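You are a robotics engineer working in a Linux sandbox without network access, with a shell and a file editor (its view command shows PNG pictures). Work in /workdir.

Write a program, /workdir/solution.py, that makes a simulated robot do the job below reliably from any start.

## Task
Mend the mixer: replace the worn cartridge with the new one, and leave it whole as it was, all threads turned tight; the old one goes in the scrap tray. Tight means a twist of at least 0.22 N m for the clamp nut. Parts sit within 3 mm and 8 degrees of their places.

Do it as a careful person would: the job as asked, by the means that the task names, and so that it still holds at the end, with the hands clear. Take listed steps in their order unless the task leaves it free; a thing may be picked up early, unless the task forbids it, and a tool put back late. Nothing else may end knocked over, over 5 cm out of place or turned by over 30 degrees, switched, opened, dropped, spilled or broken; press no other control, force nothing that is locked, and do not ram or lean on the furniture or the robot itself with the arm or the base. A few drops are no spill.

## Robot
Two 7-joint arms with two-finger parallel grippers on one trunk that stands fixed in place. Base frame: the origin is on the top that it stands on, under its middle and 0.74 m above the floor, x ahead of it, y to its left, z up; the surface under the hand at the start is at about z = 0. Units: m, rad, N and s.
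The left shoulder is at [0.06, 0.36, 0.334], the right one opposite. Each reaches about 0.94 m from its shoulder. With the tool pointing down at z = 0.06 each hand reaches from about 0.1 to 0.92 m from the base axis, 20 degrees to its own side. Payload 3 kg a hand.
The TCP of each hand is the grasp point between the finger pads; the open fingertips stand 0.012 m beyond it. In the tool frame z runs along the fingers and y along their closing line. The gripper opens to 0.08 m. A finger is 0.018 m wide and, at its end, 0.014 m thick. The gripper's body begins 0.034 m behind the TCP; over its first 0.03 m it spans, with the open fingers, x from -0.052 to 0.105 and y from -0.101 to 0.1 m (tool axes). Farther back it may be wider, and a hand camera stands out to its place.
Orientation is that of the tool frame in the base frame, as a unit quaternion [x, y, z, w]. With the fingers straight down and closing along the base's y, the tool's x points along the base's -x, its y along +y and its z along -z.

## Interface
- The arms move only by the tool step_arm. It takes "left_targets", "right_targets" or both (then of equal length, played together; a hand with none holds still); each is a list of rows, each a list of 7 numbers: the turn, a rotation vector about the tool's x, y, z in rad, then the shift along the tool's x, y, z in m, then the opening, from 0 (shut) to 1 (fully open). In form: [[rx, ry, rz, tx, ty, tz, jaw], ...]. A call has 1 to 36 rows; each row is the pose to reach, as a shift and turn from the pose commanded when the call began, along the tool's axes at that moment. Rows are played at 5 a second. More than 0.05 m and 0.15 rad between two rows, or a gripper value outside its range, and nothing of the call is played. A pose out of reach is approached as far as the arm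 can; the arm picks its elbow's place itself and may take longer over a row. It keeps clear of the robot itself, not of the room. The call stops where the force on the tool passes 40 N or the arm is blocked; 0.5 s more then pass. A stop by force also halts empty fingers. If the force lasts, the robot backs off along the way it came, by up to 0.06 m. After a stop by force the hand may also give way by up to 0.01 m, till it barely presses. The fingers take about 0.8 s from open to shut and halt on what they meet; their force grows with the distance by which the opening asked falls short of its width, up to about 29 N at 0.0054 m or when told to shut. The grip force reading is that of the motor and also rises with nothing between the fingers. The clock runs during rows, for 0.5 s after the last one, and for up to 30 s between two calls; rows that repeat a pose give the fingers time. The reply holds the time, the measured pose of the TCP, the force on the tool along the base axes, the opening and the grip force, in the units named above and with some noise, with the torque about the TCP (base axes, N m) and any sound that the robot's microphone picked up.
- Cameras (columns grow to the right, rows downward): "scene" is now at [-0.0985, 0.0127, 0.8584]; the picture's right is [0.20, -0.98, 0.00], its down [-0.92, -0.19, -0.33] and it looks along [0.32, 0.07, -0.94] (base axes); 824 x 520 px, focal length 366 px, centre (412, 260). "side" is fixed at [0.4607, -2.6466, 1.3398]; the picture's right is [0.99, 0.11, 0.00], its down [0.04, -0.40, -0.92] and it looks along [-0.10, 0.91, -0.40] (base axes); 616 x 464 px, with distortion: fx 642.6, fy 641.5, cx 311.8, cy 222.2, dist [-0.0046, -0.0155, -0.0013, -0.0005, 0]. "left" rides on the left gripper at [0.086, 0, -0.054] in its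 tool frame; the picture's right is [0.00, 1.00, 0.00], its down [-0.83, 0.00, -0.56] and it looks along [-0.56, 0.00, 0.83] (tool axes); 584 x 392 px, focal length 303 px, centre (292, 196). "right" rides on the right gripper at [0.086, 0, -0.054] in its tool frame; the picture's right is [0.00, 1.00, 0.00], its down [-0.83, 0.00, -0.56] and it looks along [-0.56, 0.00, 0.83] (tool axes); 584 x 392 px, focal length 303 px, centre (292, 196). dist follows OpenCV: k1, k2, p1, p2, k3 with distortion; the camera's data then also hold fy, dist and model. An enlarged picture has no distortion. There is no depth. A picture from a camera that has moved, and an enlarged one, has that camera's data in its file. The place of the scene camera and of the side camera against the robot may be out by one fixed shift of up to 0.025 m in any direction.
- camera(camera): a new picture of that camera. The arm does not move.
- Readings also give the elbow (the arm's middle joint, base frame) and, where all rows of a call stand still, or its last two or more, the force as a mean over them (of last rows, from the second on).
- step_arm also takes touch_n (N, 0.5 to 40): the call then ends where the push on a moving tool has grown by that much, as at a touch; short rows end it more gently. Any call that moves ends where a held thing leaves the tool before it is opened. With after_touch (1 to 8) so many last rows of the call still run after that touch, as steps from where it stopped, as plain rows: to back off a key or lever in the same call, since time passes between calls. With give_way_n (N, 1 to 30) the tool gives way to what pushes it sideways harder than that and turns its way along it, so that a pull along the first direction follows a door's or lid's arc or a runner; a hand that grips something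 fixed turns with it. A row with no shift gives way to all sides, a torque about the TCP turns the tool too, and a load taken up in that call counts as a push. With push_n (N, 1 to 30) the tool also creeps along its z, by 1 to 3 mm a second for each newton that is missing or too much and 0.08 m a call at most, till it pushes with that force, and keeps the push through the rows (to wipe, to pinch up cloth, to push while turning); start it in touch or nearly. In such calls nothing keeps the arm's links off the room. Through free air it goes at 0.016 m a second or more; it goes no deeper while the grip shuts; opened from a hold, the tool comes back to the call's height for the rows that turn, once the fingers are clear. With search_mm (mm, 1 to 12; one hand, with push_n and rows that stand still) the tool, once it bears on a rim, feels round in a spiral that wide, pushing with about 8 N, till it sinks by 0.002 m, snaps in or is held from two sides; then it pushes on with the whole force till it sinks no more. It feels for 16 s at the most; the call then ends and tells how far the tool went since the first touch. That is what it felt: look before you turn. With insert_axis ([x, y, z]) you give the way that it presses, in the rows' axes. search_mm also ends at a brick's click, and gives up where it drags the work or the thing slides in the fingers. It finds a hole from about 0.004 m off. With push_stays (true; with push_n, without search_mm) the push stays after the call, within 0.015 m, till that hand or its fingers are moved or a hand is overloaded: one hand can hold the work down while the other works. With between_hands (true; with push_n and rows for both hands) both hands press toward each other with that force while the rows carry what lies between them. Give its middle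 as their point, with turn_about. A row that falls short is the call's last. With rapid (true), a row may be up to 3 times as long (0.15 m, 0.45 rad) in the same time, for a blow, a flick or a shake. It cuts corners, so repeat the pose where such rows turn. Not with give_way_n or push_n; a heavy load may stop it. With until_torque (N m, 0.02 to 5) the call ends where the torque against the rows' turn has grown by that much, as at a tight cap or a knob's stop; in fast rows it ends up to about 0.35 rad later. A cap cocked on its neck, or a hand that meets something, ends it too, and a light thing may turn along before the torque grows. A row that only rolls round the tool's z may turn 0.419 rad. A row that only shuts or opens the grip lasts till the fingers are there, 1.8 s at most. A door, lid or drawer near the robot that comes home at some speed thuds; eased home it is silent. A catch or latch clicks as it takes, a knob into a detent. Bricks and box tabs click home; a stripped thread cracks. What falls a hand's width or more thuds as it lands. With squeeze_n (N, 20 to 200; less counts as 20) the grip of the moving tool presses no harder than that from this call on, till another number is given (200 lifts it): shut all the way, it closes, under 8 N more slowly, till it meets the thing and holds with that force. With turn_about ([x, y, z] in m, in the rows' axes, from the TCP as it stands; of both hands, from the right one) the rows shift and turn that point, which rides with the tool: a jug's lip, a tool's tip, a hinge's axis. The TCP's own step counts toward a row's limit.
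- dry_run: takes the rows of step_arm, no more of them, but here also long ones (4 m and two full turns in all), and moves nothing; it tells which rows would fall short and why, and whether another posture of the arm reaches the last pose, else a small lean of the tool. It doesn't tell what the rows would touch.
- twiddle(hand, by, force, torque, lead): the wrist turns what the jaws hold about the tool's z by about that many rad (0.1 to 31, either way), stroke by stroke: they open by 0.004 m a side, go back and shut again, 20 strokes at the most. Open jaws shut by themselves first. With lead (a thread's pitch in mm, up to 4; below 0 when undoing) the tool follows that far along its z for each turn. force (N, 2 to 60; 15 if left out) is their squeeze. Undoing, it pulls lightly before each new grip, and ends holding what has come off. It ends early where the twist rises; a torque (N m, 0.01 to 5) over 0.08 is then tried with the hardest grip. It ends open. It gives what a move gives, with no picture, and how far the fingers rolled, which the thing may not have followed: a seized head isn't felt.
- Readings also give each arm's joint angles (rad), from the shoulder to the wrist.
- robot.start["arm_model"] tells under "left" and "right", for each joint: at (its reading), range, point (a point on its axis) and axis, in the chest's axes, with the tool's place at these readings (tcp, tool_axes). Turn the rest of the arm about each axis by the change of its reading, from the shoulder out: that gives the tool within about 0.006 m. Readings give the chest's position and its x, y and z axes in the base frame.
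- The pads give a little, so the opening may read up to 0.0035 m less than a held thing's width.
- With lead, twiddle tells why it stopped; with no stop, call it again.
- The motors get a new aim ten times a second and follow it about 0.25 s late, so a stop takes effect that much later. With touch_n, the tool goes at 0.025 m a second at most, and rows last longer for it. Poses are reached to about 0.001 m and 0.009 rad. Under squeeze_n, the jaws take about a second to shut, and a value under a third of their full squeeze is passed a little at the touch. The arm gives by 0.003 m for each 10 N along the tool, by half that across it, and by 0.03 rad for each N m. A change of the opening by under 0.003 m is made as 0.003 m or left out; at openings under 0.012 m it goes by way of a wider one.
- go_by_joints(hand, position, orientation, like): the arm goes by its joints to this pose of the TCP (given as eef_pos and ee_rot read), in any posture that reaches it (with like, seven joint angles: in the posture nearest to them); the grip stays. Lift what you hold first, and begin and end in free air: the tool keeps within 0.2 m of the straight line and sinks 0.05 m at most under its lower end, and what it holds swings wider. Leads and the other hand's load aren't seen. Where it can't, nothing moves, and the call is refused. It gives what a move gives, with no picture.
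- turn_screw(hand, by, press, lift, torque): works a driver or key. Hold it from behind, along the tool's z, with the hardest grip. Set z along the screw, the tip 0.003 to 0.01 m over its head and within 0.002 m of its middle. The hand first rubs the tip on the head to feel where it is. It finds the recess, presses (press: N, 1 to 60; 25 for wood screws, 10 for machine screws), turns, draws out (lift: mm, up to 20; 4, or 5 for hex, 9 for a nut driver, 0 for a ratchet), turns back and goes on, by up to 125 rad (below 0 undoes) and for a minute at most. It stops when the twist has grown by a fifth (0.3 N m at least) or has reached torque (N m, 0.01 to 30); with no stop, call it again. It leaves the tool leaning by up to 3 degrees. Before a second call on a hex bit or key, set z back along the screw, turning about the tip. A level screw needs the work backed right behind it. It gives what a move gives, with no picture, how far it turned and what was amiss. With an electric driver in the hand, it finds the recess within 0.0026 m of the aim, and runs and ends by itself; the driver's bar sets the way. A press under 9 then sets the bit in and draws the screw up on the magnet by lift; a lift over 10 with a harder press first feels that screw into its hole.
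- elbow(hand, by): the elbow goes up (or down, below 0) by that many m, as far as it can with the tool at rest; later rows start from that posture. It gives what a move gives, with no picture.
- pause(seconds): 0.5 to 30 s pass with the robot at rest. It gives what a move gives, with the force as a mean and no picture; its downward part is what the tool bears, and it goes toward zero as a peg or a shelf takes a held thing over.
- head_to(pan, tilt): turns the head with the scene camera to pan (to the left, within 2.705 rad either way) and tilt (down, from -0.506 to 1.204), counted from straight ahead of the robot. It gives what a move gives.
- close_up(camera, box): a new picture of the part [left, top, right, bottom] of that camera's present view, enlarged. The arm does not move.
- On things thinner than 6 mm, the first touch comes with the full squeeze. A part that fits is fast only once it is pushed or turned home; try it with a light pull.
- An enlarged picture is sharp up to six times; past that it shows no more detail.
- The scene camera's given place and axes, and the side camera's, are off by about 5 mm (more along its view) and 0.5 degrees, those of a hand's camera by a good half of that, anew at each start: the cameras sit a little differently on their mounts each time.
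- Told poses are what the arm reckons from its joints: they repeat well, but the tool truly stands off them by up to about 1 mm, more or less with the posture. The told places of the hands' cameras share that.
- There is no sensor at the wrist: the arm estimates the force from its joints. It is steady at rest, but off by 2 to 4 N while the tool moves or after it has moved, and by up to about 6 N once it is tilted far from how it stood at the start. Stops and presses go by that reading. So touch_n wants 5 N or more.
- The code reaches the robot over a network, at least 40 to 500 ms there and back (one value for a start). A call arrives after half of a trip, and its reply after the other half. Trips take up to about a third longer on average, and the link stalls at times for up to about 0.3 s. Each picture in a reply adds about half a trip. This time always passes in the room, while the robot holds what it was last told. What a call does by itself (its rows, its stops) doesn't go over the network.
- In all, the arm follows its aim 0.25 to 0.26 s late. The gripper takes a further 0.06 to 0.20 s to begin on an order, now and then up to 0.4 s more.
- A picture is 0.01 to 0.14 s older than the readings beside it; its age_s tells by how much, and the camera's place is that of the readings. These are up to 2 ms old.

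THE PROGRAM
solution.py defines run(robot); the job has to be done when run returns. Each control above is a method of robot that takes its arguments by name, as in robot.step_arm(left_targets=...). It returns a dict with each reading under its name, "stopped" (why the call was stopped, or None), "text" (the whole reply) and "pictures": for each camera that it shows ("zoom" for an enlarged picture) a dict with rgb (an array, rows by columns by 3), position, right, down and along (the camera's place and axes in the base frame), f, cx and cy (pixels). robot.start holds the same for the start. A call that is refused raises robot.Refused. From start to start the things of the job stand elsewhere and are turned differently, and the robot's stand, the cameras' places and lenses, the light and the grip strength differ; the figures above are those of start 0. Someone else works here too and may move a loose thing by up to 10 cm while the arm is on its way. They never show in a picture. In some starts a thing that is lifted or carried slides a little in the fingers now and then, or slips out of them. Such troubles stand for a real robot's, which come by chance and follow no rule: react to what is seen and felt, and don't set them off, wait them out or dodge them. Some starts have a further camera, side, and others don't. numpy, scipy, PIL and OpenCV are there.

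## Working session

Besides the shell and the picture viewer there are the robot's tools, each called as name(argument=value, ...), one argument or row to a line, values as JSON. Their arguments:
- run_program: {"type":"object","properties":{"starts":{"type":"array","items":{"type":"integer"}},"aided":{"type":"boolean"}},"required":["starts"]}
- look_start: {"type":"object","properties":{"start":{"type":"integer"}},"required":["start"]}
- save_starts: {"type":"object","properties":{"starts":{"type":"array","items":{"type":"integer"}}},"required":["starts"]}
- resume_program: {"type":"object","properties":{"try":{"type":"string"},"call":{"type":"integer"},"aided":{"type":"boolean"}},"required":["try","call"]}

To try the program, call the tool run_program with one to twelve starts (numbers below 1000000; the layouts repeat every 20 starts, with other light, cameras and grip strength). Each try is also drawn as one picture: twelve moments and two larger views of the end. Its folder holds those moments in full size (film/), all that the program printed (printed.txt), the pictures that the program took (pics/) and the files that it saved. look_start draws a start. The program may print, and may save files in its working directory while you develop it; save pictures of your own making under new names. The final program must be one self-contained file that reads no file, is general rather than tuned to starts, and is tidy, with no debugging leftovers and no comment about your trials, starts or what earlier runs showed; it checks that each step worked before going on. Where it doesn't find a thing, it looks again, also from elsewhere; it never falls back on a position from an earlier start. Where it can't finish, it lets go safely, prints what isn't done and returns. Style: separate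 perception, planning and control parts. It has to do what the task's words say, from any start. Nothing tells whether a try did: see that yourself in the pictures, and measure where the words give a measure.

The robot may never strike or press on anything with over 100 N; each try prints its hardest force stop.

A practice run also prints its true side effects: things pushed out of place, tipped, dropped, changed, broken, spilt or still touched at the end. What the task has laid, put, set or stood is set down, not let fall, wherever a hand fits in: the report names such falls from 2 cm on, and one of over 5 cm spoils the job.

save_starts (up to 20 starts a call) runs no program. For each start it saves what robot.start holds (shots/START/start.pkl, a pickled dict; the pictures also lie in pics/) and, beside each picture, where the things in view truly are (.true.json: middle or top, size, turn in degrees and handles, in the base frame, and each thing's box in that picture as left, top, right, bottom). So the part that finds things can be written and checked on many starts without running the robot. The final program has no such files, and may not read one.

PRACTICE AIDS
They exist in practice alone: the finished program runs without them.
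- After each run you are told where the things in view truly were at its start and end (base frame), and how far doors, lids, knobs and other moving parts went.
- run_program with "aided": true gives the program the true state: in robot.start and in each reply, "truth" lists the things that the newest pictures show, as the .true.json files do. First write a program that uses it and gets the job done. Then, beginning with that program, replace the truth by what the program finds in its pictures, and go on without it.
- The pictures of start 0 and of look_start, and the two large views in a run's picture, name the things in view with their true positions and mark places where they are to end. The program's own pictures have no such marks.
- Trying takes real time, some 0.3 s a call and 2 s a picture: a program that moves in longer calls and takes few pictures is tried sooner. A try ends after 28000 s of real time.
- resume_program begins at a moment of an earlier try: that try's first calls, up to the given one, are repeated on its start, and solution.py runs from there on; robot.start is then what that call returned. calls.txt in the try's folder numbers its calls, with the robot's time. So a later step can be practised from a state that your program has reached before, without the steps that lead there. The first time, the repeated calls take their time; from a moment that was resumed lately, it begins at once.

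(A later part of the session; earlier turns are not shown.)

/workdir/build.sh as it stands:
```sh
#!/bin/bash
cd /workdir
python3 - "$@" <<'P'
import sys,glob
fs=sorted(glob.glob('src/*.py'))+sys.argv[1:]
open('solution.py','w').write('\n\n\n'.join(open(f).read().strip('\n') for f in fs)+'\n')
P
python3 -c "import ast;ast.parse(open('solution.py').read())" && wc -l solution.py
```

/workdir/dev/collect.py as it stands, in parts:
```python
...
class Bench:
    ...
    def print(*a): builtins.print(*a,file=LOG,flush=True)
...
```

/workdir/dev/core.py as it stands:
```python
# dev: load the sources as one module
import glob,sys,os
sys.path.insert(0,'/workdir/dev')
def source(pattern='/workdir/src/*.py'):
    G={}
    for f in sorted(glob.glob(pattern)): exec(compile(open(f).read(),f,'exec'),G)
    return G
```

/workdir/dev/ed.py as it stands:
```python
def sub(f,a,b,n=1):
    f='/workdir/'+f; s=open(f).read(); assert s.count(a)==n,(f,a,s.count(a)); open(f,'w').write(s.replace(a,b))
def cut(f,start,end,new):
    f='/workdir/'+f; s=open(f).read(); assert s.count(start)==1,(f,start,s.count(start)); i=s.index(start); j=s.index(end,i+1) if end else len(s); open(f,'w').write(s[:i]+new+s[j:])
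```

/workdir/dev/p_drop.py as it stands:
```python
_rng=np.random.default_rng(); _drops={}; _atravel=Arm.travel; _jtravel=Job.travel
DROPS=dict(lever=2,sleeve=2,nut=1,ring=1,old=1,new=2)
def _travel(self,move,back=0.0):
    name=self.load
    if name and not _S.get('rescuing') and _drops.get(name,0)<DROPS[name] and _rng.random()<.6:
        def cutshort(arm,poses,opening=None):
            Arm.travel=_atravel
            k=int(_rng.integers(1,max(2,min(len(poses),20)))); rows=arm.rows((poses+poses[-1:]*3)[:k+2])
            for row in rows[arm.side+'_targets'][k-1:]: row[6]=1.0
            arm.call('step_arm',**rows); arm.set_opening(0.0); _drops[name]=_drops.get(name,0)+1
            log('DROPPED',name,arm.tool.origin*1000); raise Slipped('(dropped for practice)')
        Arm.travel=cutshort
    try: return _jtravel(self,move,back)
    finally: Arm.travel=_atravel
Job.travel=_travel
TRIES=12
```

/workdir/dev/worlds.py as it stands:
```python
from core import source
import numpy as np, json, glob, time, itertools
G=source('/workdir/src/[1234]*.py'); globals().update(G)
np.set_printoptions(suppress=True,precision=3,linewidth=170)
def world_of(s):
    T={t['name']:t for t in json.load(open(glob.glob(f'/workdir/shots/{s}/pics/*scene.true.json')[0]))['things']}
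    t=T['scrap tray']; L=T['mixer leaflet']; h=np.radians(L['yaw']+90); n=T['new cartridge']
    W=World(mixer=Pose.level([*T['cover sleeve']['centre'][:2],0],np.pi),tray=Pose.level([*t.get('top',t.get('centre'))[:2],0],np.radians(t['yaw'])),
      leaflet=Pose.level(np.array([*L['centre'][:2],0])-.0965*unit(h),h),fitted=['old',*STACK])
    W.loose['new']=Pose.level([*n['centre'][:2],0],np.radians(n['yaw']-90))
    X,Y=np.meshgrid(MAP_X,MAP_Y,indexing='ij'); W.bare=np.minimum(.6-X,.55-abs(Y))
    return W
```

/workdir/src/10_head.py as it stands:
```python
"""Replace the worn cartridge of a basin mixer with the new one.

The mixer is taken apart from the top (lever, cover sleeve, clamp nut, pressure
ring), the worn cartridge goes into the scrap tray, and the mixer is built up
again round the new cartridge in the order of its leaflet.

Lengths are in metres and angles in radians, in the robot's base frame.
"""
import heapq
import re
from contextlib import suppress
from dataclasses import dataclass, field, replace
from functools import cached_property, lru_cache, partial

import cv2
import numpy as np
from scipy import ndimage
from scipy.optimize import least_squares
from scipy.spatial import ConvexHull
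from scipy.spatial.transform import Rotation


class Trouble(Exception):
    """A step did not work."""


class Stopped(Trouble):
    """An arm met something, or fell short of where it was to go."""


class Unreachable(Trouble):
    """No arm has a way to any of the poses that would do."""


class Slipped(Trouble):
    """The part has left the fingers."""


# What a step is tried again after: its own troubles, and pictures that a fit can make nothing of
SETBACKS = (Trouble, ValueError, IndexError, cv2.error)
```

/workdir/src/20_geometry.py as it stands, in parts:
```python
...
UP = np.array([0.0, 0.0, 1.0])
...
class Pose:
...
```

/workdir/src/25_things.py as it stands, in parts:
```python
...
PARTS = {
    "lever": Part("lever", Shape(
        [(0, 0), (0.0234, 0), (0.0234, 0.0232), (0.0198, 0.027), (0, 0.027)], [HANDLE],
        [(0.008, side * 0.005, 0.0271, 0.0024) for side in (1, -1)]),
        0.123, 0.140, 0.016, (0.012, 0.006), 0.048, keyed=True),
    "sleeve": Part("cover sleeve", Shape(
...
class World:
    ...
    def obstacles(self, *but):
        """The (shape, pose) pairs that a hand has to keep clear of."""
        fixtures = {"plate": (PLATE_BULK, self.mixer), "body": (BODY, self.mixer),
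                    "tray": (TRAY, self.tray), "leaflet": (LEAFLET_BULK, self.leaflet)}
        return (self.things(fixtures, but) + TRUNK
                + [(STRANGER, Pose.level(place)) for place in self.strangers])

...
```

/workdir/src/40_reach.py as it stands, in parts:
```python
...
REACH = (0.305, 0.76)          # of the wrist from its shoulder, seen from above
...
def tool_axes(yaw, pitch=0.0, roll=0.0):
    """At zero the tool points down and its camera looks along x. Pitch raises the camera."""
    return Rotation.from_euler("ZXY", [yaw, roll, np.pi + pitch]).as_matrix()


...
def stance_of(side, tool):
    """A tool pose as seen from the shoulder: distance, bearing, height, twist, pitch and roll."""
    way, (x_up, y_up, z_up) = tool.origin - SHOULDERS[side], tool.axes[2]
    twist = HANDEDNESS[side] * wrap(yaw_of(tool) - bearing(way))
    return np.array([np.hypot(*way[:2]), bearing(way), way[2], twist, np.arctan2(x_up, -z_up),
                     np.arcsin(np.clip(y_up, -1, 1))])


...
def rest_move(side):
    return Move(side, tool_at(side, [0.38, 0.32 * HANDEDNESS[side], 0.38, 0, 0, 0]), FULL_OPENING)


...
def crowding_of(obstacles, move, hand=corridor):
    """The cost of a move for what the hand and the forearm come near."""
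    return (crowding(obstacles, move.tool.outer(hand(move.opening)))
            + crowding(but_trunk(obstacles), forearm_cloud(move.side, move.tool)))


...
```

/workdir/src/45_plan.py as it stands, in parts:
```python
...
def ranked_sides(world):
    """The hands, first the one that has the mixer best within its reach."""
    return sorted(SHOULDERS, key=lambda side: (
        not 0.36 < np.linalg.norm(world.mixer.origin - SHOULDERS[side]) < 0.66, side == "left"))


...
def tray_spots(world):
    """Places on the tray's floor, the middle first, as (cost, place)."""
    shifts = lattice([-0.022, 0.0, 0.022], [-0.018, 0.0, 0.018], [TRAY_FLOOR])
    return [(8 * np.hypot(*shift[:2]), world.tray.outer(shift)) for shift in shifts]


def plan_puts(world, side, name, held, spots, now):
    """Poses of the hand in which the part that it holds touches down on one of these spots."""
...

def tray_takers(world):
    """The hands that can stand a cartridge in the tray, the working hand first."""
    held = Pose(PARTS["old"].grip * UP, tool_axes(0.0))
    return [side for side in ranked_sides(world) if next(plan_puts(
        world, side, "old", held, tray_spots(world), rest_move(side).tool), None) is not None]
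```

run_program(
  starts=[42,43,44,45,46,48,49,50,51,53,55,57],
  aided=true,
)

```text
start 42: the program ran to its end; ended at 898 s after 348 calls; force stops 0; side effects: none; picture: runs/031_start42/film.png
truly, at the start (base frame, m): new cartridge middle [0.385, 0.057, 0.036], turned 131.0 degrees; cover sleeve middle [0.282, 0.1, 0.104], turned -90.0 degrees; mixer lever middle [0.252, 0.1, 0.139], turned -90.0 degrees; scrap tray top [0.156, -0.042, 0.004], turned -124.0 degrees; mixer leaflet middle [0.589, 0.048, 0.133], turned -88.0 degrees
truly, at the end (base frame, m): new cartridge middle [0.281, 0.1, 0.104], turned -91.0 degrees; cover sleeve middle [0.282, 0.1, 0.104], turned -90.0 degrees; mixer lever middle [0.252, 0.1, 0.139], turned -90.0 degrees; worn cartridge middle [0.153, -0.04, 0.04], turned -99.0 degrees; scrap tray top [0.156, -0.042, 0.004], turned -124.0 degrees
The mixer is whole again, and the worn cartridge is in the scrap tray.
cpu 34 calls 348

start 43: the program ran to its end; ended at 812 s after 361 calls; force stops 0; side effects: none; picture: runs/031_start43/film.png
truly, at the start (base frame, m): new cartridge middle [0.276, 0.172, 0.036], turned -100.0 degrees; cover sleeve middle [0.232, 0.05, 0.104], turned -90.0 degrees; mixer lever middle [0.202, 0.05, 0.139], turned -90.0 degrees; scrap tray top [0.336, -0.133, 0.004], turned -75.0 degrees; mixer leaflet middle [0.574, 0.127, 0.133], turned -84.0 degrees; scrap tray middle [0.336, -0.133, 0.014], turned -75.0 degrees
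truly, at the end (base frame, m): new cartridge middle [0.23, 0.05, 0.104], turned -90.0 degrees; cover sleeve middle [0.232, 0.05, 0.104], turned -83.0 degrees; mixer lever middle [0.202, 0.05, 0.139], turned -90.0 degrees; worn cartridge middle [0.335, -0.132, 0.04], turned -85.0 degrees; scrap tray top [0.336, -0.133, 0.004], turned -75.0 degrees
The mixer is whole again, and the worn cartridge is in the scrap tray.
cpu 26 calls 361

start 44: the program ran to its end; ended at 1302 s after 603 calls; force stops 0; side effects: none; picture: runs/031_start44/film.png
truly, at the start (base frame, m): new cartridge middle [0.364, 0.132, 0.036], turned -63.0 degrees; cover sleeve middle [0.282, 0.1, 0.104], turned -90.0 degrees; mixer lever middle [0.252, 0.1, 0.139], turned -90.0 degrees; scrap tray top [0.25, -0.165, 0.004], turned -56.0 degrees; mixer leaflet middle [0.639, -0.005, 0.133], turned -86.0 degrees
truly, at the end (base frame, m): new cartridge middle [0.281, 0.1, 0.104], turned -90.0 degrees; cover sleeve middle [0.282, 0.1, 0.104], turned -86.0 degrees; mixer lever middle [0.252, 0.1, 0.139], turned -90.0 degrees; worn cartridge middle [0.242, -0.175, 0.04], turned -102.0 degrees; scrap tray top [0.25, -0.165, 0.004], turned -56.0 degrees
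trying again: no hand gets there
trying again: no hand gets there
trying again: no hand gets there
trying again: no hand gets there
trying again: no hand gets there
trying again: no hand gets there
trying again: no hand gets there
trying again: no hand gets there
The mixer is whole again, and the worn cartridge is in the scrap tray.
cpu 57 calls 603

start 45: the program ran to its end; ended at 790 s after 376 calls; force stops 1, the hardest at 40 N; side effects: none; picture: runs/031_start45/film.png
truly, at the start (base frame, m): new cartridge middle [0.123, 0.049, 0.036], turned -166.0 degrees; cover sleeve middle [0.282, 0.1, 0.104], turned -90.0 degrees; mixer lever middle [0.252, 0.1, 0.139], turned -90.0 degrees; scrap tray top [0.283, -0.2, 0.004], turned -97.0 degrees; mixer leaflet middle [0.609, 0.166, 0.133], turned -77.0 degrees; scrap tray middle [0.283, -0.2, 0.014], turned -97.0 degrees
truly, at the end (base frame, m): cover sleeve middle [0.282, 0.1, 0.104], turned -86.0 degrees; mixer lever middle [0.252, 0.1, 0.139], turned -90.0 degrees; worn cartridge middle [0.305, -0.18, 0.04], turned -80.0 degrees; scrap tray top [0.283, -0.2, 0.004], turned -97.0 degrees
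trying again: the right hand was stopped: stopped in row 13 (right hand): the force on the tool passed its limit at 40 N (the readings are from after the stop); the commanded pose is now the measured one
The mixer is whole again, and the worn cartridge is in the scrap tray.
cpu 31 calls 376

start 46: the program ran to its end; ended at 753 s after 353 calls; force stops 0; side effects: none; picture: runs/031_start46/film.png
truly, at the start (base frame, m): new cartridge middle [0.135, 0.122, 0.036], turned -80.0 degrees; cover sleeve middle [0.282, 0.1, 0.104], turned -90.0 degrees; mixer lever middle [0.252, 0.1, 0.139], turned -90.0 degrees; scrap tray top [0.252, -0.094, 0.004], turned -97.0 degrees; mixer leaflet middle [0.602, 0.099, 0.133], turned -87.0 degrees
truly, at the end (base frame, m): new cartridge middle [0.281, 0.1, 0.104], turned -89.0 degrees; cover sleeve middle [0.282, 0.1, 0.104], turned -84.0 degrees; mixer lever middle [0.252, 0.1, 0.139], turned -90.0 degrees; worn cartridge middle [0.25, -0.094, 0.04], turned -85.0 degrees; scrap tray top [0.252, -0.094, 0.004], turned -97.0 degrees
The mixer is whole again, and the worn cartridge is in the scrap tray.
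cpu 32 calls 353

start 48: the program ran to its end; ended at 946 s after 404 calls; force stops 0; side effects: none; picture: runs/031_start48/film.png
truly, at the start (base frame, m): new cartridge middle [0.276, 0.157, 0.036], turned -58.0 degrees; cover sleeve middle [0.282, 0.0, 0.104], turned -90.0 degrees; mixer lever middle [0.252, 0.0, 0.139], turned -90.0 degrees; scrap tray top [0.166, -0.141, 0.004], turned -120.0 degrees; mixer leaflet middle [0.509, -0.03, 0.133], turned -110.0 degrees
truly, at the end (base frame, m): new cartridge middle [0.28, 0.0, 0.104], turned -91.0 degrees; cover sleeve middle [0.282, 0.0, 0.104], turned -68.0 degrees; mixer lever middle [0.252, 0.0, 0.139], turned -90.0 degrees; worn cartridge middle [0.166, -0.14, 0.04], turned -175.0 degrees; scrap tray top [0.166, -0.141, 0.004], turned -120.0 degrees
The mixer is whole again, and the worn cartridge is in the scrap tray.
cpu 32 calls 404

start 49: the program ran to its end; ended at 940 s after 409 calls; force stops 0; side effects: none; picture: runs/031_start49/film.png
truly, at the start (base frame, m): new cartridge middle [0.157, 0.158, 0.036], turned 123.0 degrees; cover sleeve middle [0.282, 0.0, 0.104], turned -90.0 degrees; mixer lever middle [0.252, 0.0, 0.139], turned -90.0 degrees; scrap tray top [0.239, -0.231, 0.004], turned -124.0 degrees; mixer leaflet middle [0.495, 0.104, 0.133], turned -93.0 degrees
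truly, at the end (base frame, m): new cartridge middle [0.281, 0.0, 0.104], turned -90.0 degrees; cover sleeve middle [0.282, 0.0, 0.104], turned -50.0 degrees; mixer lever middle [0.252, 0.0, 0.139], turned -90.0 degrees; worn cartridge middle [0.24, -0.229, 0.04], turned 151.0 degrees; scrap tray top [0.239, -0.231, 0.004], turned -124.0 degrees
The mixer is whole again, and the worn cartridge is in the scrap tray.
cpu 32 calls 409

start 50: the program ran to its end; ended at 864 s after 347 calls; force stops 0; side effects: none; picture: runs/031_start50/film.png
truly, at the start (base frame, m): new cartridge middle [0.406, 0.185, 0.036], turned 123.0 degrees; cover sleeve middle [0.282, 0.15, 0.104], turned -90.0 degrees; mixer lever middle [0.252, 0.15, 0.139], turned -90.0 degrees; scrap tray top [0.35, -0.005, 0.004], turned -55.0 degrees; mixer leaflet middle [0.565, 0.142, 0.133], turned -86.0 degrees
truly, at the end (base frame, m): new cartridge middle [0.281, 0.15, 0.104], turned -90.0 degrees; cover sleeve middle [0.282, 0.15, 0.104], turned -70.0 degrees; mixer lever middle [0.252, 0.15, 0.139], turned -90.0 degrees; worn cartridge middle [0.351, -0.006, 0.04], turned -85.0 degrees; scrap tray top [0.35, -0.005, 0.004], turned -55.0 degrees
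The mixer is whole again, and the worn cartridge is in the scrap tray.
cpu 27 calls 347

start 51: the program ran to its end; ended at 723 s after 341 calls; force stops 0; side effects: none; picture: runs/031_start51/film.png
truly, at the start (base frame, m): new cartridge middle [0.291, 0.263, 0.036], turned 100.0 degrees; cover sleeve middle [0.282, 0.1, 0.104], turned -90.0 degrees; mixer lever middle [0.252, 0.1, 0.139], turned -90.0 degrees; scrap tray top [0.239, -0.115, 0.004], turned -123.0 degrees; mixer leaflet middle [0.52, 0.173, 0.133], turned -100.0 degrees
truly, at the end (base frame, m): new cartridge middle [0.28, 0.1, 0.104], turned -90.0 degrees; cover sleeve middle [0.282, 0.1, 0.104], turned -43.0 degrees; mixer lever middle [0.252, 0.1, 0.139], turned -90.0 degrees; worn cartridge middle [0.246, -0.098, 0.04], turned -85.0 degrees; scrap tray top [0.239, -0.115, 0.004], turned -123.0 degrees; mixer leaflet middle [0.52, 0.173, 0.133], turned -100.0 degrees
The mixer is whole again, and the worn cartridge is in the scrap tray.
cpu 27 calls 341

start 53: the program ran to its end; ended at 833 s after 388 calls; force stops 0; side effects: none; picture: runs/031_start53/film.png
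truly, at the start (base frame, m): new cartridge middle [0.333, 0.294, 0.036], turned 132.0 degrees; cover sleeve middle [0.282, 0.15, 0.104], turned -90.0 degrees; mixer lever middle [0.252, 0.15, 0.139], turned -90.0 degrees; scrap tray top [0.337, -0.115, 0.004], turned -117.0 degrees; mixer leaflet middle [0.554, 0.221, 0.133], turned -101.0 degrees; scrap tray middle [0.337, -0.115, 0.014], turned -117.0 degrees
truly, at the end (base frame, m): new cartridge middle [0.281, 0.15, 0.104], turned -88.0 degrees; cover sleeve middle [0.282, 0.15, 0.104], turned -69.0 degrees; mixer lever middle [0.252, 0.15, 0.139], turned -90.0 degrees; worn cartridge middle [0.337, -0.114, 0.04], turned -100.0 degrees; scrap tray top [0.337, -0.115, 0.004], turned -117.0 degrees; mixer leaflet middle [0.554, 0.221, 0.133], turned -101.0 degrees
trying again: a part slipped out of the right hand
trying again: a part slipped out of the right hand
The mixer is whole again, and the worn cartridge is in the scrap tray.
cpu 38 calls 388

start 55: the program ran to its end; ended at 841 s after 377 calls; force stops 0; side effects: none; picture: runs/031_start55/film.png
truly, at the start (base frame, m): new cartridge middle [0.312, 0.018, 0.036], turned -175.0 degrees; cover sleeve middle [0.232, 0.15, 0.104], turned -90.0 degrees; mixer lever middle [0.202, 0.15, 0.139], turned -90.0 degrees; scrap tray top [0.128, -0.104, 0.004], turned -72.0 degrees; mixer leaflet middle [0.579, 0.202, 0.133], turned -94.0 degrees
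truly, at the end (base frame, m): new cartridge middle [0.231, 0.15, 0.104], turned -90.0 degrees; cover sleeve middle [0.232, 0.15, 0.104], turned -85.0 degrees; mixer lever middle [0.202, 0.15, 0.139], turned -90.0 degrees; worn cartridge middle [0.122, -0.118, 0.04], turned -84.0 degrees; scrap tray top [0.128, -0.104, 0.004], turned -72.0 degrees; mixer leaflet middle [0.579, 0.202, 0.133], turned -94.0 degrees
The mixer is whole again, and the worn cartridge is in the scrap tray.
cpu 29 calls 377

start 57: the program ran to its end; ended at 805 s after 355 calls; force stops 0; side effects: none; picture: runs/031_start57/film.png
truly, at the start (base frame, m): new cartridge middle [0.348, 0.272, 0.036], turned 10.0 degrees; cover sleeve middle [0.282, 0.15, 0.104], turned -90.0 degrees; mixer lever middle [0.252, 0.15, 0.139], turned -90.0 degrees; scrap tray top [0.218, -0.137, 0.004], turned -66.0 degrees; mixer leaflet middle [0.511, 0.029, 0.133], turned -82.0 degrees
truly, at the end (base frame, m): new cartridge middle [0.28, 0.15, 0.104], turned -91.0 degrees; cover sleeve middle [0.282, 0.15, 0.104], turned -70.0 degrees; mixer lever middle [0.252, 0.15, 0.139], turned -90.0 degrees; worn cartridge middle [0.222, -0.11, 0.04], turned 34.0 degrees; scrap tray top [0.218, -0.137, 0.004], turned -66.0 degrees
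The mixer is whole again, and the worn cartridge is in the scrap tray.
cpu 28 calls 355
```

```bash
cd /workdir; W=170 ./lg 031_start44 | grep -v -E "twiddle|check_hold|find_in_hand" | awk '/!!/{c++} c>=1||1' | grep -n -m1 '!!' ; W=170 ./lg 031_start44 | grep -v -E "twiddle|find_in_hand" | grep -B32 -A30 -m1 '!!'
```

```text
45: 154 374.8 !! go no hand gets there
 51 104.9 = check_hold sleeve [ 0.8 0.1 18.5] lean 0.1 o 0.0547 at[281.9 99.3 153.2] tilt 0 ERR[-0.1 0.3 -0.8] (true tilt 0)
 51 104.9 > put_on_bench
 53 109.3 = go right [340.7 -59.6 18.6] twist,pitch,roll [ 2. -0. 0.] q 0.49 0.11 0.30
 54 109.3 = is_bare True
 55 109.3 = check_hold sleeve [ 0.8 -0.1 18.2] lean 0.1 o 0.0547 at[339.9 -60.6 81.1] tilt 0 ERR[-0.1 0.4 0.1] (true tilt 0)
 57 116.9 . step_arm {'touch_n': 7.0} TOUCH [340.7 -59.7 18. ] [-2.8, 0.6, 0.1] q 0.64 0.39 0.11
 60 120.7 = find_again sleeve m0.55(0.55,0.97,1.00) at[339.8 -60.6 0.3] tilt 0 ERR[-0.2 -0.6 0.3] (true tilt 0)
 60 120.7 > set_aside nut
 62 124.6 = go right [282.5 100. 106.5] twist,pitch,roll [14. -0. -0.] q 0.62 0.13 0.50
 66 131.0 > unscrew
 110 288.9 = check_hold nut [ 0. -0.2 14.5] lean 0.1 o 0.0486 at[281.4 100. 153.3] tilt 0 ERR[-0.6 0. -0.7] (true tilt 1)
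 110 288.9 > put_on_bench
 112 293.6 = go right [119.9 140. 14.7] twist,pitch,roll [-37. -0. 0.] q 0.72 0.40 0.68
 113 293.6 = is_bare True
 114 293.6 = check_hold nut [ 0. -0.2 14.5] lean 0.1 o 0.0486 at[120.3 139.9 80.4] tilt 0 ERR[-0.7 0.9 -0.6] (true tilt 0)
 116 301.2 . step_arm {'touch_n': 7.0} TOUCH [119.1 139.6 13.9] [-1.6, 1.0, 0.4] q 0.89 0.6 0.46
 119 304.9 = find_again nut m0.53(0.53,0.79,1.00) at[119.7 138.9 -0.2] tilt 0 ERR[ 0.7 -0.1 -0.2] (true tilt 0)
 119 304.9 > set_aside ring
 121 308.9 = go right [282.5 100. 114.5] twist,pitch,roll [-26. -0. 0.] q 0.39 0.13 0.73
 129 322.4 = check_hold ring [-0.8 0.1 16. ] lean -0.0 o 0.036 at[281.7 100.3 152.8] tilt 0 ERR[-0.3 0.3 -1.2] (true tilt 0)
 129 322.4 > put_on_bench
 131 326.7 = go right [279.7 239.2 16. ] twist,pitch,roll [10. 0. 0.] q 0.79 0.66 0.46
 132 326.7 = is_bare True
 133 326.7 = check_hold ring [-0.9 -0.1 14.9] lean 0.0 o 0.036 at[279.7 240.3 80.7] tilt 0 ERR[-0.3 0.3 -0.3] (true tilt 0)
 135 334.5 . step_arm {'touch_n': 7.0} TOUCH [279.9 239.9 14.9] [-1.6, 0.1, -1.0] q 0.85 0.82 0.38
 138 338.3 = find_again ring m0.70(0.70,0.98,1.00) at[279.7 240.1 0.1] tilt 0 ERR[-0.3 0.1 0.1] (true tilt 0)
 138 338.3 > scrap
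 138 338.3 > survey
 143 350.7 = find_tray m0.60(0.60,0.91,1.00) [ 249.9 -169.4 0. ] true [0.25, -0.165, 0.004]
 146 361.3 = go right [282.5 100. 117. ] twist,pitch,roll [24. -0. 0.] q 0.50 0.11 0.62
 154 374.8 = check_hold old [-0.8 -0.2 49.2] lean -0.2 o 0.0227 at[282.4 99.9 114.8] tilt 0 ERR[-0.1 -0.1 -0.2] (true tilt 0)
 154 374.8 > put_in_tray
 154 374.8 !! go no hand gets there
 154 374.8 > recover
 158 382.9 = check_hold old [-0.8 -0.2 49.5] lean -0.2 o 0.0227 at[282.5 99.7 129.9] tilt 0 ERR[-0. 0.7 -1.1] (true tilt 0)
 158 382.9 > put_on_bench
 160 386.7 = go right [219.5 -40.3 49.5] twist,pitch,roll [18. 0. 0.] q 0.53 -0.14 0.63
 161 386.7 = is_bare True
 162 386.7 = check_hold old [-0.8 -0.3 49.2] lean -0.2 o 0.0227 at[220. -39.1 80.2] tilt 0 ERR[ 0.5 -0.2 -0.8] (true tilt 0)
 164 394.4 . step_arm {'touch_n': 7.0} TOUCH [219.7 -39.7 48.5] [-0.2, -0.5, 0.6] q 0.64 0.22 0.34
 167 398.1 = find_again old m0.68(0.68,0.98,1.00) at[220.1 -39.7 -0. ] tilt 0 ERR[ 0.7 0.2 -0. ] (true tilt 0)
 167 398.1 > scrap
 167 398.1 > survey
 171 406.4 = find_tray m0.61(0.61,0.92,1.00) [ 250.3 -169.5 -0. ] true [0.25, -0.165, 0.004]
 171 406.4 > pick_up old
 174 416.8 > unwind
 176 421.5 . go_by_joints [221.2 -38. 330.7] [-1.3, 0.6, 0.9] q 1.1 -0.59 0.0
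 178 424.5 = go right [220. -39.8 49. ] twist,pitch,roll [-2. -0. -0.] q 1.07 -0.12 0.03
 179 424.5 = find_again old m0.68(0.68,0.97,1.00) at[220.2 -39.9 -0.1] tilt 0 ERR[ 0.7 -0. -0.1] (true tilt 0)
 187 439.4 = check_hold old [ 0.2 -0. 49.4] lean -0.1 o 0.023 at[220.5 -40.7 80.3] tilt 0 ERR[ 0. 0.2 -0.7] (true tilt 0)
 187 439.4 > put_in_tray
 187 439.4 !! go no hand gets there
 187 439.4 > recover
 191 447.4 = check_hold old [ 0.2 -0.2 49.8] lean -0.1 o 0.023 at[220.5 -40.8 95.1] tilt 0 ERR[0. 0.1 0.1] (true tilt 0)
 191 447.4 > put_on_bench
 193 449.9 = go right [219.9 -39.7 49.8] twist,pitch,roll [3. 0. 0.] q 1.08 -0.12 0.03
 194 449.9 = is_bare True
 195 449.9 = check_hold old [ 0.1 -0.3 49.7] lean -0.1 o 0.023 at[220.2 -39.8 80.2] tilt 0 ERR[ 0.7 0.2 -0.8] (true tilt 0)
 197 457.6 . step_arm {'touch_n': 7.0} TOUCH [220.3 -39. 49.5] [-2.5, -0.9, 0.9] q 1.05 0.2 0.05
 200 461.1 = find_again old m0.68(0.68,0.97,1.00) at[220.5 -39.8 -0.1] tilt 0 ERR[ 1. 0.2 -0.1] (true tilt 0)
 200 461.1 > scrap
 200 461.1 > survey
 204 469.7 = find_tray m0.61(0.61,0.92,1.00) [ 250.4 -169.4 -0. ] true [0.25, -0.165, 0.004]
```

```bash
cd /workdir; W=200 ./lg 031_start45 | grep -v -E "twiddle|find_in_hand" | grep -B14 -A22 -m1 '!!'
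```

```text
 131 298.8 = go right [279.7 239.9 15.7] twist,pitch,roll [10. -0. -0.] q 0.81 0.65 0.43
 132 298.8 = is_bare True
 133 298.8 = check_hold ring [-0.2 -0. 16. ] lean 0.2 o 0.0369 at[280. 240.6 79.6] tilt 0 ERR[ 1. 1.6 -1.4] (true tilt 0)
 138 308.9 = find_again ring m0.71(0.71,0.99,1.00) at[279.4 239.9 0. ] tilt 0 ERR[-0.6 0.9 0. ] (true tilt 0)
 138 308.9 > scrap
 138 308.9 > survey
 143 320.2 = find_tray m0.58(0.58,0.82,1.00) [ 286.4 -200.1 -0. ] true [0.283, -0.2, 0.004]
 146 330.1 = go right [282.3 100.7 117. ] twist,pitch,roll [24. -0. 0.] q 0.53 0.11 0.59
 154 342.1 = check_hold old [-0.6 0.4 49. ] lean 0.1 o 0.0228 at[282.2 100.5 114.3] tilt 0 ERR[ 0.7 0.5 -0.7] (true tilt 0)
 154 342.1 > put_in_tray
 156 346.1 = go right [ 287.7 -199.8 54.8] twist,pitch,roll [5. 8. 0.] q 0.34 -0.30 0.33
 157 346.1 = find_tray m0.65(0.65,0.93,0.88) [ 283.8 -198.9 -0. ] true None
 158 346.1 = check_hold old [-0.7 0.2 49.3] lean 0.1 o 0.0228 at[ 291.1 -196.6 85.1] tilt 8 ERR~[ 0.8 1. -1.8] (true tilt 8)
 160 353.1 . step_arm {'touch_n': 7.0} stopped in row 13 (right hand): the force on the tool passed its limit at 40 N (the readings are from after th [ 288.1 -199.2 54.2] [1.8, 0.7, -0.5] q 0.27 0.06 
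 160 353.1 !! put_in_tray the right hand was stopped: stopped in row 13 (right hand): the force on the tool passed its limit at 40 N (the readings are from after the stop); the commanded pose is now t
 160 353.1 > recover
 164 360.9 = check_hold old [-0.7 0.3 49.1] lean 0.0 o 0.0228 at[ 282. -202. 82.2] tilt 8 ERR~[-0.1 0.8 -1.8] (true tilt 8)
 164 360.9 > put_on_bench
 166 366.2 = go right [119.8 139.3 49.1] twist,pitch,roll [23. -0. 0.] q 0.78 0.28 0.65
 167 366.2 = is_bare True
 168 366.2 = check_hold old [-0.7 0.3 49.5] lean 0.0 o 0.0228 at[120.7 140. 79.3] tilt 0 ERR[ 0.3 1.5 -1.7] (true tilt 0)
 170 372.9 . step_arm {'touch_n': 7.0} TOUCH [120.3 139.7 48.4] [-0.7, 2.7, 1.4] q 0.93 0.49 0.45
 173 376.2 = find_again old m0.68(0.68,0.98,1.00) at[120.5 140. -0.2] tilt 0 ERR[ 0.1 0.4 -0.2] (true tilt 0)
 173 376.2 > scrap
 173 376.2 > survey
 177 385.9 = find_tray m0.58(0.58,0.82,1.00) [ 286.5 -200.1 -0. ] true [0.283, -0.2, 0.004]
 177 385.9 > pick_up old
 180 397.6 = go right [120.4 139.9 48.8] twist,pitch,roll [12. -0. -0.] q 0.78 0.27 0.64
 181 397.6 = find_again old m0.69(0.69,0.97,1.00) at[120.4 140. -0.3] tilt 0 ERR[-0. 0.5 -0.3] (true tilt 0)
 189 410.6 = check_hold old [-0.5 -0. 49.9] lean -0.2 o 0.0228 at[120.1 139.8 79.7] tilt 0 ERR[-0.3 1.2 -0.3] (true tilt 0)
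 189 410.6 > put_in_tray
 191 415.6 = go right [ 306.8 -180.6 53.9] twist,pitch,roll [-24. 0. 0.] q 0.39 -0.29 0.30
 192 415.6 = find_tray m0.63(0.63,0.90,0.69) [ 283.4 -199.1 -0.1] true None
 193 415.6 = check_hold old [-0.5 0.1 49.5] lean -0.2 o 0.0228 at[ 307.4 -180. 84.4] tilt 0 ERR[-0.1 0.7 -0.6] (true tilt 0)
 195 422.8 . step_arm {'touch_n': 7.0} TOUCH [ 306.7 -179.9 53.1] [0.1, 1.3, -1.2] q 0.39 0.11 0.16
 198 426.6 = find_again old m0.66(0.69,0.72,1.00) at[ 306.7 -179.2 3.8] tilt 0 ERR[ 0.2 0.6 -0.2] (true tilt 0)
 198 426.6 > fit new
```

```bash
cd /workdir; grep -E "^ *(15[4-9]|160|161) " runs/031_start45/log.txt | cut -c1-330; grep -E "^ *(156|159|160)\b" runs/031_start45/calls.txt | cut -c1-400; W=170 ./lg 031_start44 'put_in_tray|= go|!!|dry_run' | tail -32 | head -22
```

```text
 154  342.1    = find_in_hand m0.49(0.49,0.97,0.81)
 154  342.1    = check_hold old [-0.6  0.4 49. ] lean 0.1 o 0.0228 at[282.2 100.5 114.3] tilt 0 ERR[ 0.7  0.5 -0.7] (true tilt 0)
 154  342.1    > put_in_tray
 156  346.1      = go right [ 287.7 -199.8   54.8] twist,pitch,roll [5. 8. 0.] q 0.34 -0.30 0.33
 157  346.1      = find_tray m0.65(0.65,0.93,0.88) [ 283.8 -198.9   -0. ] true None
 158  346.1      = find_in_hand m0.59(0.59,0.96,0.77)
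 158  346.1      = check_hold old [-0.7  0.2 49.3] lean 0.1 o 0.0228 at[ 291.1 -196.6   85.1] tilt 8 ERR~[ 0.8  1.  -1.8] (true tilt 8)
 160  353.1      . step_arm {'touch_n': 7.0} stopped in row 13 (right hand): the force on the tool passed its limit at 40 N (the readings are from after th [ 288.1 -199.2   54.2] [1.8, 0.7, -0.5] q 0.27 0.06 0.32
 160  353.1      !! put_in_tray the right hand was stopped: stopped in row 13 (right hand): the force on the tool passed its limit at 40 N (the readings are from after the stop); the commanded pose is now the measured one
 160  353.1  > recover
156 346.1 s step_arm
159 349.9 s step_arm
160 353.1 s step_arm
 303 661.1 > put_in_tray
 303 661.1 !! go no hand gets there
 309 671.8 = go right [219.7 -40.3 49.5] twist,pitch,roll [3. 0. 0.] q 0.83 -0.13 0.30
 323 702.2 = go right [220.3 -40. 48.9] twist,pitch,roll [ 3. -0. -0.] q 0.78 -0.12 0.35
 332 716.7 > put_in_tray
 332 716.7 !! go no hand gets there
 338 727.2 = go right [220. -39.4 49.8] twist,pitch,roll [3. 0. 0.] q 0.76 -0.13 0.38
 356 764.8 = go right [220.2 -40. 48.9] twist,pitch,roll [ 3. -0. -0.] q 1.06 -0.12 0.05
 365 779.6 > put_in_tray
 365 779.6 !! go no hand gets there
 371 789.9 = go right [219.7 -39.8 49.3] twist,pitch,roll [3. 0. 0.] q 1.07 -0.12 0.04
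 385 820.2 = go right [219.9 -39.6 48.9] twist,pitch,roll [ 4. -0. -0.] q 1.03 -0.12 0.08
 394 834.7 > put_in_tray
 396 838.0 = go right [ 252.4 -167.2 55.6] twist,pitch,roll [ 0. 12. 0.] q 0.85 -0.26 -0.07
 409 868.5 = go left [ 249.3 -168.4 130.2] twist,pitch,roll [25. -0. 0.] q 0.72 0.39 0.51
 411 872.5 = go left [282.5 100. 210. ] twist,pitch,roll [ 4. -0. 0.] q 0.54 -0.45 0.36
 414 877.3 = go left [282.5 100. 210. ] twist,pitch,roll [-86. -0. 0.] q 0.82 -0.43 0.05
 422 895.7 = go left [282.5 100. 210. ] twist,pitch,roll [94. -0. 0.] q 0.49 -0.47 0.42
 425 901.4 = go left [ 249.3 -168.4 130.2] twist,pitch,roll [25. -0. 0.] q 0.72 0.39 0.50
 432 922.1 = go right [368.4 132.9 130.2] twist,pitch,roll [-10. -0. 0.] q 0.99 0.39 0.02
 435 927.9 = go right [364.3 133.6 130.3] twist,pitch,roll [81. -0. 0.] q 1.26 0.40 -0.24
 438 934.5 = go right [365.1 132.3 48.9] twist,pitch,roll [-8. 0. -0.] q 1.01 0.39 0.01
```

```bash
cd /workdir; cat dev/rec.py; cat dev/t_plan.py | head -40; ls runs/031_start45 runs/031_start45/film
```

```text
# dev: load recorded perception calls
import pickle,json,glob,os,numpy as np,sys
from PIL import Image
sys.path.insert(0,'/workdir/dev')
from core import source
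G=source(); globals().update({k:v for k,v in G.items() if not k.startswith('__')})
np.set_printoptions(suppress=True,precision=1,linewidth=200)
class Run:
    def __init__(s,name):
        s.d='/workdir/runs/'+name; s.rec=pickle.load(open(s.d+'/rec.pkl','rb'))
        s.pics=[(f[:-5]+'.png',json.load(open(f))) for f in sorted(glob.glob(s.d+'/pics/*zoom.json'))]
    def pic(s,origin,centre,focal,n):
        c=[(i,f,j) for i,(f,j) in enumerate(s.pics) if np.abs(np.array(j['position'])-origin).max()<2e-4 and abs(j['cx']-.5-centre[0])<.11 and abs(j['cy']-.5-centre[1])<.11 and abs(j['f']-focal)<.11]
        assert c,'no pic'
        i,f,j=c[0]; return dict(j,rgb=np.array(Image.open(f).convert('RGB'))),f
    def live(s,x,n=0):
        if isinstance(x,tuple) and x and isinstance(x[0],str):
            if x[0]=='Pose': return Pose(x[1],x[2])
            if x[0]=='View':
                p,f=s.pic(x[1],x[2],x[3],n); v=View(p); v.camera=s.live(x[4]); v.told=s.live(x[5]); v.file=f; return v
            if x[0]=='World': return World(**{k:s.live(v) for k,v in x[1].items()})
            if x[0]=='Shape':
                if isinstance(x[1],float): return fingers(round(x[1],4))
                return PARTS[x[1]].shape if x[1] in PARTS else G[x[1]]
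        if isinstance(x,dict): return {k:s.live(v) for k,v in x.items()}
        if isinstance(x,list): return [s.live(v) for v in x]
        return x
    def calls(s,fn):
        for r in s.rec:
            if r['fn']==fn: yield r['n'],s.live(r['args']),r['truth']
def true_pose(n,truth):
    t=truth.get(n)
    if not t or 'centre' not in t or t['tilt']>8: return None
    h=np.radians(t['yaw']-90)
    return Pose.level(np.array([*t['centre'][:2],t['foot_top_z'][0]])-unit(h)*{'lever':.0298,'new':.0015,'old':.0015}.get(n,0),h)
from worlds import *
import sys
def route(W,a,b,pts):
    r=next(plan_routes(W.obstacles(),'right',stance_of('right',a),b,pts),None)
    return -1 if r is None else round(100*max(t.origin[2] for t in r))
for s in [int(a) for a in sys.argv[1:]] or range(20):
    W=world_of(s); t0=time.time(); out=[]; now=rest_move('right').tool
    for n in (*STACK[::-1],'old'):
        m=next(plan_removals(W,'right',n,now)); held=m.tool.inverse()@W.seat(n); W.fitted.remove(n)
        tk=tray_takers(W) if n=='old' else ['right']
        p=next(plan_puts(W,'right',n,held,tray_spots(W) if n=='old' and 'right' in tk else bench_spots(W,n,{'right',tk[0]}),m.tool))
        h=route(W,m.tool.shifted(.06*UP),backed(p.tool,HOVER),hand_cloud(.06)); c=crowding_of(W.obstacles(),p)
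        W.loose[n]=p.tool@held; now=p.tool
        out.append(f"{n[0]}{(W.loose[n].origin[:2]*100).round().astype(int)}h{h}c{c*100:.0f}")
    t1=time.time(); W.loose['old']=W.tray.shifted(.004*UP)
    for n in ('new',*STACK):
        g=next(plan_grasps(W,n,['right'],True)); held=g.tool.inverse()@W.loose[n]
        out.append(f"{g.side[0]}{len(plan_fittings(W,g.side,n,held))}/{crowding_of(W.obstacles(n),g):.2f}")
        del W.loose[n]; W.fitted.append(n)
    print(s,*out,[x[0] for x in tk],f'{t1-t0:.1f} {time.time()-t1:.1f}s')
runs/031_start45:
calls.txt
film
film.png
log.txt
pics
printed.txt
rec.pkl
solution.py

runs/031_start45/film:
00_0s.png
01_30s.png
02_57s.png
03_92s.png
04_118s.png
05_168s.png
06_241s.png
07_305s.png
08_382s.png
09_526s.png
10_652s.png
11_790s.png
```

```bash
cd /workdir; for d in runs/02[2-8]* runs/03*; do [ -f $d/log.txt ] && awk -v d=$(basename $d) '/> put_in_tray/{f=1;next} f&&/= go/{g=$0} f&&/touch_n|!!/{sub(/.*= go/,"",g); s=$0; sub(/.*step_arm/,"",s); print d, g, "|", substr(s,19,9), substr(s,length(s)-16); f=0; g=""}' $d/log.txt; done | sed 's/  */ /g; s/twist,pitch,roll//' | awk '!s[$0]++' | cut -c1-140 | grep -v "031_start44" | tail -50; cat dev/worlds.py
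```

```text
022_start10 right [349. -7.1 53.7]  [6. 1. 0.] | TOUCH [34 [1.3, -0.2, 0.1] 
022_start11 right [ 240.2 -117.4 53.3]  [8. 1. 0.] | TOUCH [ 2 -2.3, -1.2, 0.4] 
022_start13 right [ 340. -117.5 53.2]  [11. 1. 0.] | TOUCH [ 3 -2.2, -1.0, 4.4] 
022_start15 right [142.3 -79.8 56.1]  [-106. -12. 0.] | TOUCH [14 -0.6, -1.1, 0.7] 
022_start17 right [ 229.2 -112.8 55.5]  [-109. -8. 0.] | TOUCH [ 2 1.4, -0.3, -0.5] 
022_start18 right [ 279.2 -116.3 53.1]  [18. 1. -0.] | TOUCH [ 2 1.2, -2.2, -0.1] 
022_start19 right [ 335.8 -220.2 53.6]  [-3. -0. 0.] | TOUCH [ 3 -0.7, 0.0, -0.8] 
022_start2 right [156.1 -43.8 53.2]  [43. 1. 0.] | TOUCH [15 [-0.2, 1.8, 0.5] 
022_start8 left [ 166.4 -139.3 52.7]  [ 3. -0. -0.] | TOUCH [ 1 [0.0, -0.7, 1.5] 
022_start9 right [281.9 -0.4 164.8]  [-71. 1. 0.] | TOUCH [28 [0.5, -0.1, 2.7] 
024_start1 left [ 102.7 -131.6 52.8]  [10. -0. 0.] | TOUCH [ 1 [1.0, 1.1, -0.7] 
024_start13 right [ 337. -120.5 53.4]  [11. 0. 0.] | TOUCH [ 3 -1.3, -0.3, 2.2] 
024_start7 left [ 155.6 -226.7 55.5]  [-39. -12. 0.] | TOUCH [ 1 [0.8, -0.1, 1.3] 
025_start0 right [146.4 134.8 48.9]  [-31. -0. 0.] | ! go (dro ped for practice)
025_start3 right [ 336.9 -129.9 53.4]  [-5. 0. 0.] | TOUCH [ 3 [0.7, 0.0, 0.3] 
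025_start4 | ! go (dro ped for practice)
025_start5 right [ 304.3 -181.4 56. ]  [-99. -4. 0.] | TOUCH [ 3 -1.0, -1.0, 1.0] 
025_start6 | ! go (dro ped for practice)
028_start0 left [ 168. -141.9 53.6]  [ 3. -0. 0.] q 0.74 0.28 0.60 | TOUCH [ 1 q 0.87 0.49 0.43
028_start1 right [182.7 100.8 163.8]  [86. 0. -0.] q 1.05 0.07 0.26 | TOUCH [18 q 1.06 0.19 0.24
028_start12 right [204.3 -98.7 54.3]  [-104. -8. 0.] q 0.81 -0.29 0.24 | TOUCH [20 q 0.88 0.09 0.28
028_start14 right [303.8 -18.2 54.3]  [ 9. -0. -0.] q 0.74 0.02 0.20 | TOUCH [30 q 0.79 0.28 0.13
028_start16 right [ 385.4 -145.2 53. ]  [ 3. -0. 0.] q 0.65 -0.05 -0.07 | TOUCH [ 3 q 0.68 0.23 -0.08
028_start7 left [ 162.1 -238.2 55.3]  [-40. -12. 0.] q 0.52 0.56 0.82 | TOUCH [ 1 q 0.71 0.73 0.62
030_start27 | ! go no h o hand gets there
030_start27 left [ 184.9 -222.9 55.3]  [78. 12. 0.] q 0.72 0.54 0.60 | TOUCH [ 1 q 0.82 0.69 0.51
030_start28 left [ 156.5 -136.5 32.6]  [49. 20. 0.] q 0.34 0.68 0.96 | TOUCH [ 1 q 0.46 0.78 0.81
030_start30 | ! go (dro ped for practice)
030_start30 right [353.8 -14.1 56.7]  [110. 64. -0.] q 0.76 0.44 -0.41 | TOUCH [35 q 0.85 0.52 -0.32
030_start38 | ! go (dro ped for practice)
031_start42 right [156. -39.9 53.6]  [43. -0. 0.] q 0.67 -0.25 0.71 | TOUCH [15 q 0.65 0.19 0.46
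031_start43 right [ 335.5 -133.1 54.5]  [-6. -0. -0.] q 0.88 -0.15 -0.21 | TOUCH [ 3 q 0.86 0.18 -0.13
031_start45 right [ 287.7 -199.8 54.8]  [5. 8. 0.] q 0.34 -0.30 0.33 | stopped i q 0.27 0.06 0.32
031_start45 right [ 306.8 -180.6 53.9]  [-24. 0. 0.] q 0.39 -0.29 0.30 | TOUCH [ 3 q 0.39 0.11 0.16
031_start46 right [251.1 -93.1 53.4]  [ 9. -0. 0.] q 0.41 -0.25 0.63 | TOUCH [25 q 0.35 0.17 0.43
031_start48 left [ 166.3 -141.3 53.5]  [ 3. -1. 0.] q 1.01 0.24 0.34 | TOUCH [ 1 q 1.12 0.44 0.21
031_start49 left [ 239.3 -230.2 54. ]  [-17. -12. 0.] q 0.50 0.52 0.72 | TOUCH [ 2 q 0.68 0.71 0.54
031_start50 right [353.1 -6. 54.1]  [5. 0. 0.] q 0.46 0.12 0.41 | TOUCH [35 q 0.55 0.36 0.27
031_start51 right [247.3 -98.6 53.7]  [ 9. 0. -0.] q 0.97 -0.24 -0.03 | TOUCH [24 q 0.96 0.13 -0.01
031_start53 right [ 339.8 -113.9 54.5]  [11. -0. -0.] q 0.38 -0.11 0.36 | TOUCH [ 3 q 0.43 0.21 0.22
031_start55 right [ 130.5 -103.3 55.6]  [15. 12. -0.] q 0.56 -0.38 0.83 | TOUCH [ 1 q 0.35 0.06 0.89
031_start57 right [ 227.6 -110.8 55.5]  [-109. -8. 0.] q 0.98 -0.28 -0.07 | TOUCH [ 2 q 1.11 0.09 -0.04
from core import source
import numpy as np, json, glob, time, itertools
G=source('/workdir/src/[1234]*.py'); globals().update(G)
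np.set_printoptions(suppress=True,precision=3,linewidth=170)
def world_of(s):
    T={t['name']:t for t in json.load(open(glob.glob(f'/workdir/shots/{s}/pics/*scene.true.json')[0]))['things']}
    t=T['scrap tray']; L=T['mixer leaflet']; h=np.radians(L['yaw']+90); n=T['new cartridge']
    W=World(mixer=Pose.level([*T['cover sleeve']['centre'][:2],0],np.pi),tray=Pose.level([*t.get('top',t.get('centre'))[:2],0],np.radians(t['yaw'])),
      leaflet=Pose.level(np.array([*L['centre'][:2],0])-.0965*unit(h),h),fitted=['old',*STACK])
    W.loose['new']=Pose.level([*n['centre'][:2],0],np.radians(n['yaw']-90))
    X,Y=np.meshgrid(MAP_X,MAP_Y,indexing='ij'); W.bare=np.minimum(.6-X,.55-abs(Y))
    return W
```

```bash
cd /workdir/dev; cat > /tmp/e.py <<'E'
from ed import *
cut('src/45_plan.py','def tray_takers(world):',None,'''def tray_takers(world):
    """The hands that can stand a cartridge in the tray, the working hand first. An arm that has to
    fold up tight for it feels the touch poorly, and only counts when there is no other."""
    held = Pose(PARTS["old"].grip * UP, tool_axes(0.0))
    moves = [move for side in ranked_sides(world) for move in islice(
        plan_puts(world, side, "old", held, tray_spots(world), rest_move(side).tool), 1)]
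    if not moves:
        raise Unreachable("no hand gets to the scrap tray")
    easy = [move for move in moves if stance_of(move.side, move.tool)[0] > REACH[0] + 0.012]
    return [move.side for move in easy or moves]
''')
sub('src/10_head.py','from functools import cached_property, lru_cache, partial\n','from functools import cached_property, lru_cache, partial\nfrom itertools import islice\n')
E
PYTHONPATH=. python3 /tmp/e.py; cat > t_tray.py <<'E'
from worlds import *
for s in range(20):
    W=world_of(s); W.fitted=['old']; held=Pose(PARTS["old"].grip * UP, tool_axes(0.0)); out=[]
    for side in ('right','left'):
        m=next(plan_puts(W,side,'old',held,tray_spots(W),rest_move(side).tool),None)
        out.append(None if m is None else f"{side[0]} d{stance_of(side,m.tool)[0]:.3f} tw,p{np.degrees(stance_of(side,m.tool)[3:5]).round()} c{crowding_of(W.obstacles('old'),m):.2f}")
    print(s,W.tray.origin[:2],*out,tray_takers(W))
E
python3 t_tray.py
```

```text
0 [ 0.168 -0.143] None l d0.514 tw,p[ 3. -0.] c0.00 ['left']
1 [ 0.101 -0.131] None l d0.493 tw,p[10. -0.] c0.00 ['left']
2 [ 0.156 -0.042] r d0.332 tw,p[58. -0.] c0.00 l d0.413 tw,p[17. -0.] c0.00 ['right', 'left']
3 [ 0.336 -0.133] r d0.357 tw,p[24. -0.] c0.00 l d0.565 tw,p[31. -0.] c0.00 ['right', 'left']
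4 [ 0.25  -0.165] r d0.291 tw,p[0. 4.] c0.00 l d0.558 tw,p[55. -0.] c0.00 ['left']
5 [ 0.283 -0.2  ] r d0.304 tw,p[6. 4.] c0.01 l d0.603 tw,p[23. -0.] c0.00 ['left']
6 [ 0.252 -0.094] r d0.328 tw,p[24. -0.] c0.00 l d0.493 tw,p[22. -0.] c0.00 ['right', 'left']
7 [ 0.159 -0.24 ] None l d0.586 tw,p[-40.  -8.] c0.01 ['left']
8 [ 0.166 -0.141] None l d0.512 tw,p[ 3. -0.] c0.00 ['left']
9 [ 0.239 -0.231] None l d0.618 tw,p[73. -0.] c0.01 ['left']
10 [ 0.35  -0.005] r d0.458 tw,p[36. -0.] c0.00 l d0.466 tw,p[37. -0.] c0.00 ['right', 'left']
11 [ 0.238 -0.115] r d0.304 tw,p[24.  4.] c0.00 l d0.507 tw,p[ 9. -0.] c0.00 ['left']
12 [ 0.192 -0.117] r d0.299 tw,p[17.  4.] c0.00 l d0.495 tw,p[15. -0.] c0.00 ['left']
13 [ 0.337 -0.115] r d0.370 tw,p[26. -0.] c0.00 l d0.550 tw,p[30. -0.] c0.00 ['right', 'left']
14 [ 0.304 -0.017] r d0.421 tw,p[10. -0.] c0.00 l d0.449 tw,p[27. -0.] c0.00 ['right', 'left']
15 [ 0.128 -0.104] r d0.294 tw,p[-30.   4.] c0.02 l d0.469 tw,p[67. -0.] c0.00 ['left']
16 [ 0.385 -0.144] r d0.390 tw,p[19. -0.] c0.00 l d0.600 tw,p[12. -0.] c0.00 ['right', 'left']
17 [ 0.218 -0.137] r d0.301 tw,p[12.  4.] c0.01 l d0.522 tw,p[57. -0.] c0.00 ['left']
18 [ 0.28  -0.114] r d0.330 tw,p[33. -0.] c0.00 l d0.523 tw,p[20. -0.] c0.00 ['right', 'left']
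19 [ 0.336 -0.218] r d0.310 tw,p[42. -0.] c0.00 l d0.641 tw,p[34. -0.] c0.00 ['left']
```

```bash
cd /workdir; ./build.sh dev/trace.py dev/p_drop.py
```

```text
2438 solution.py
```

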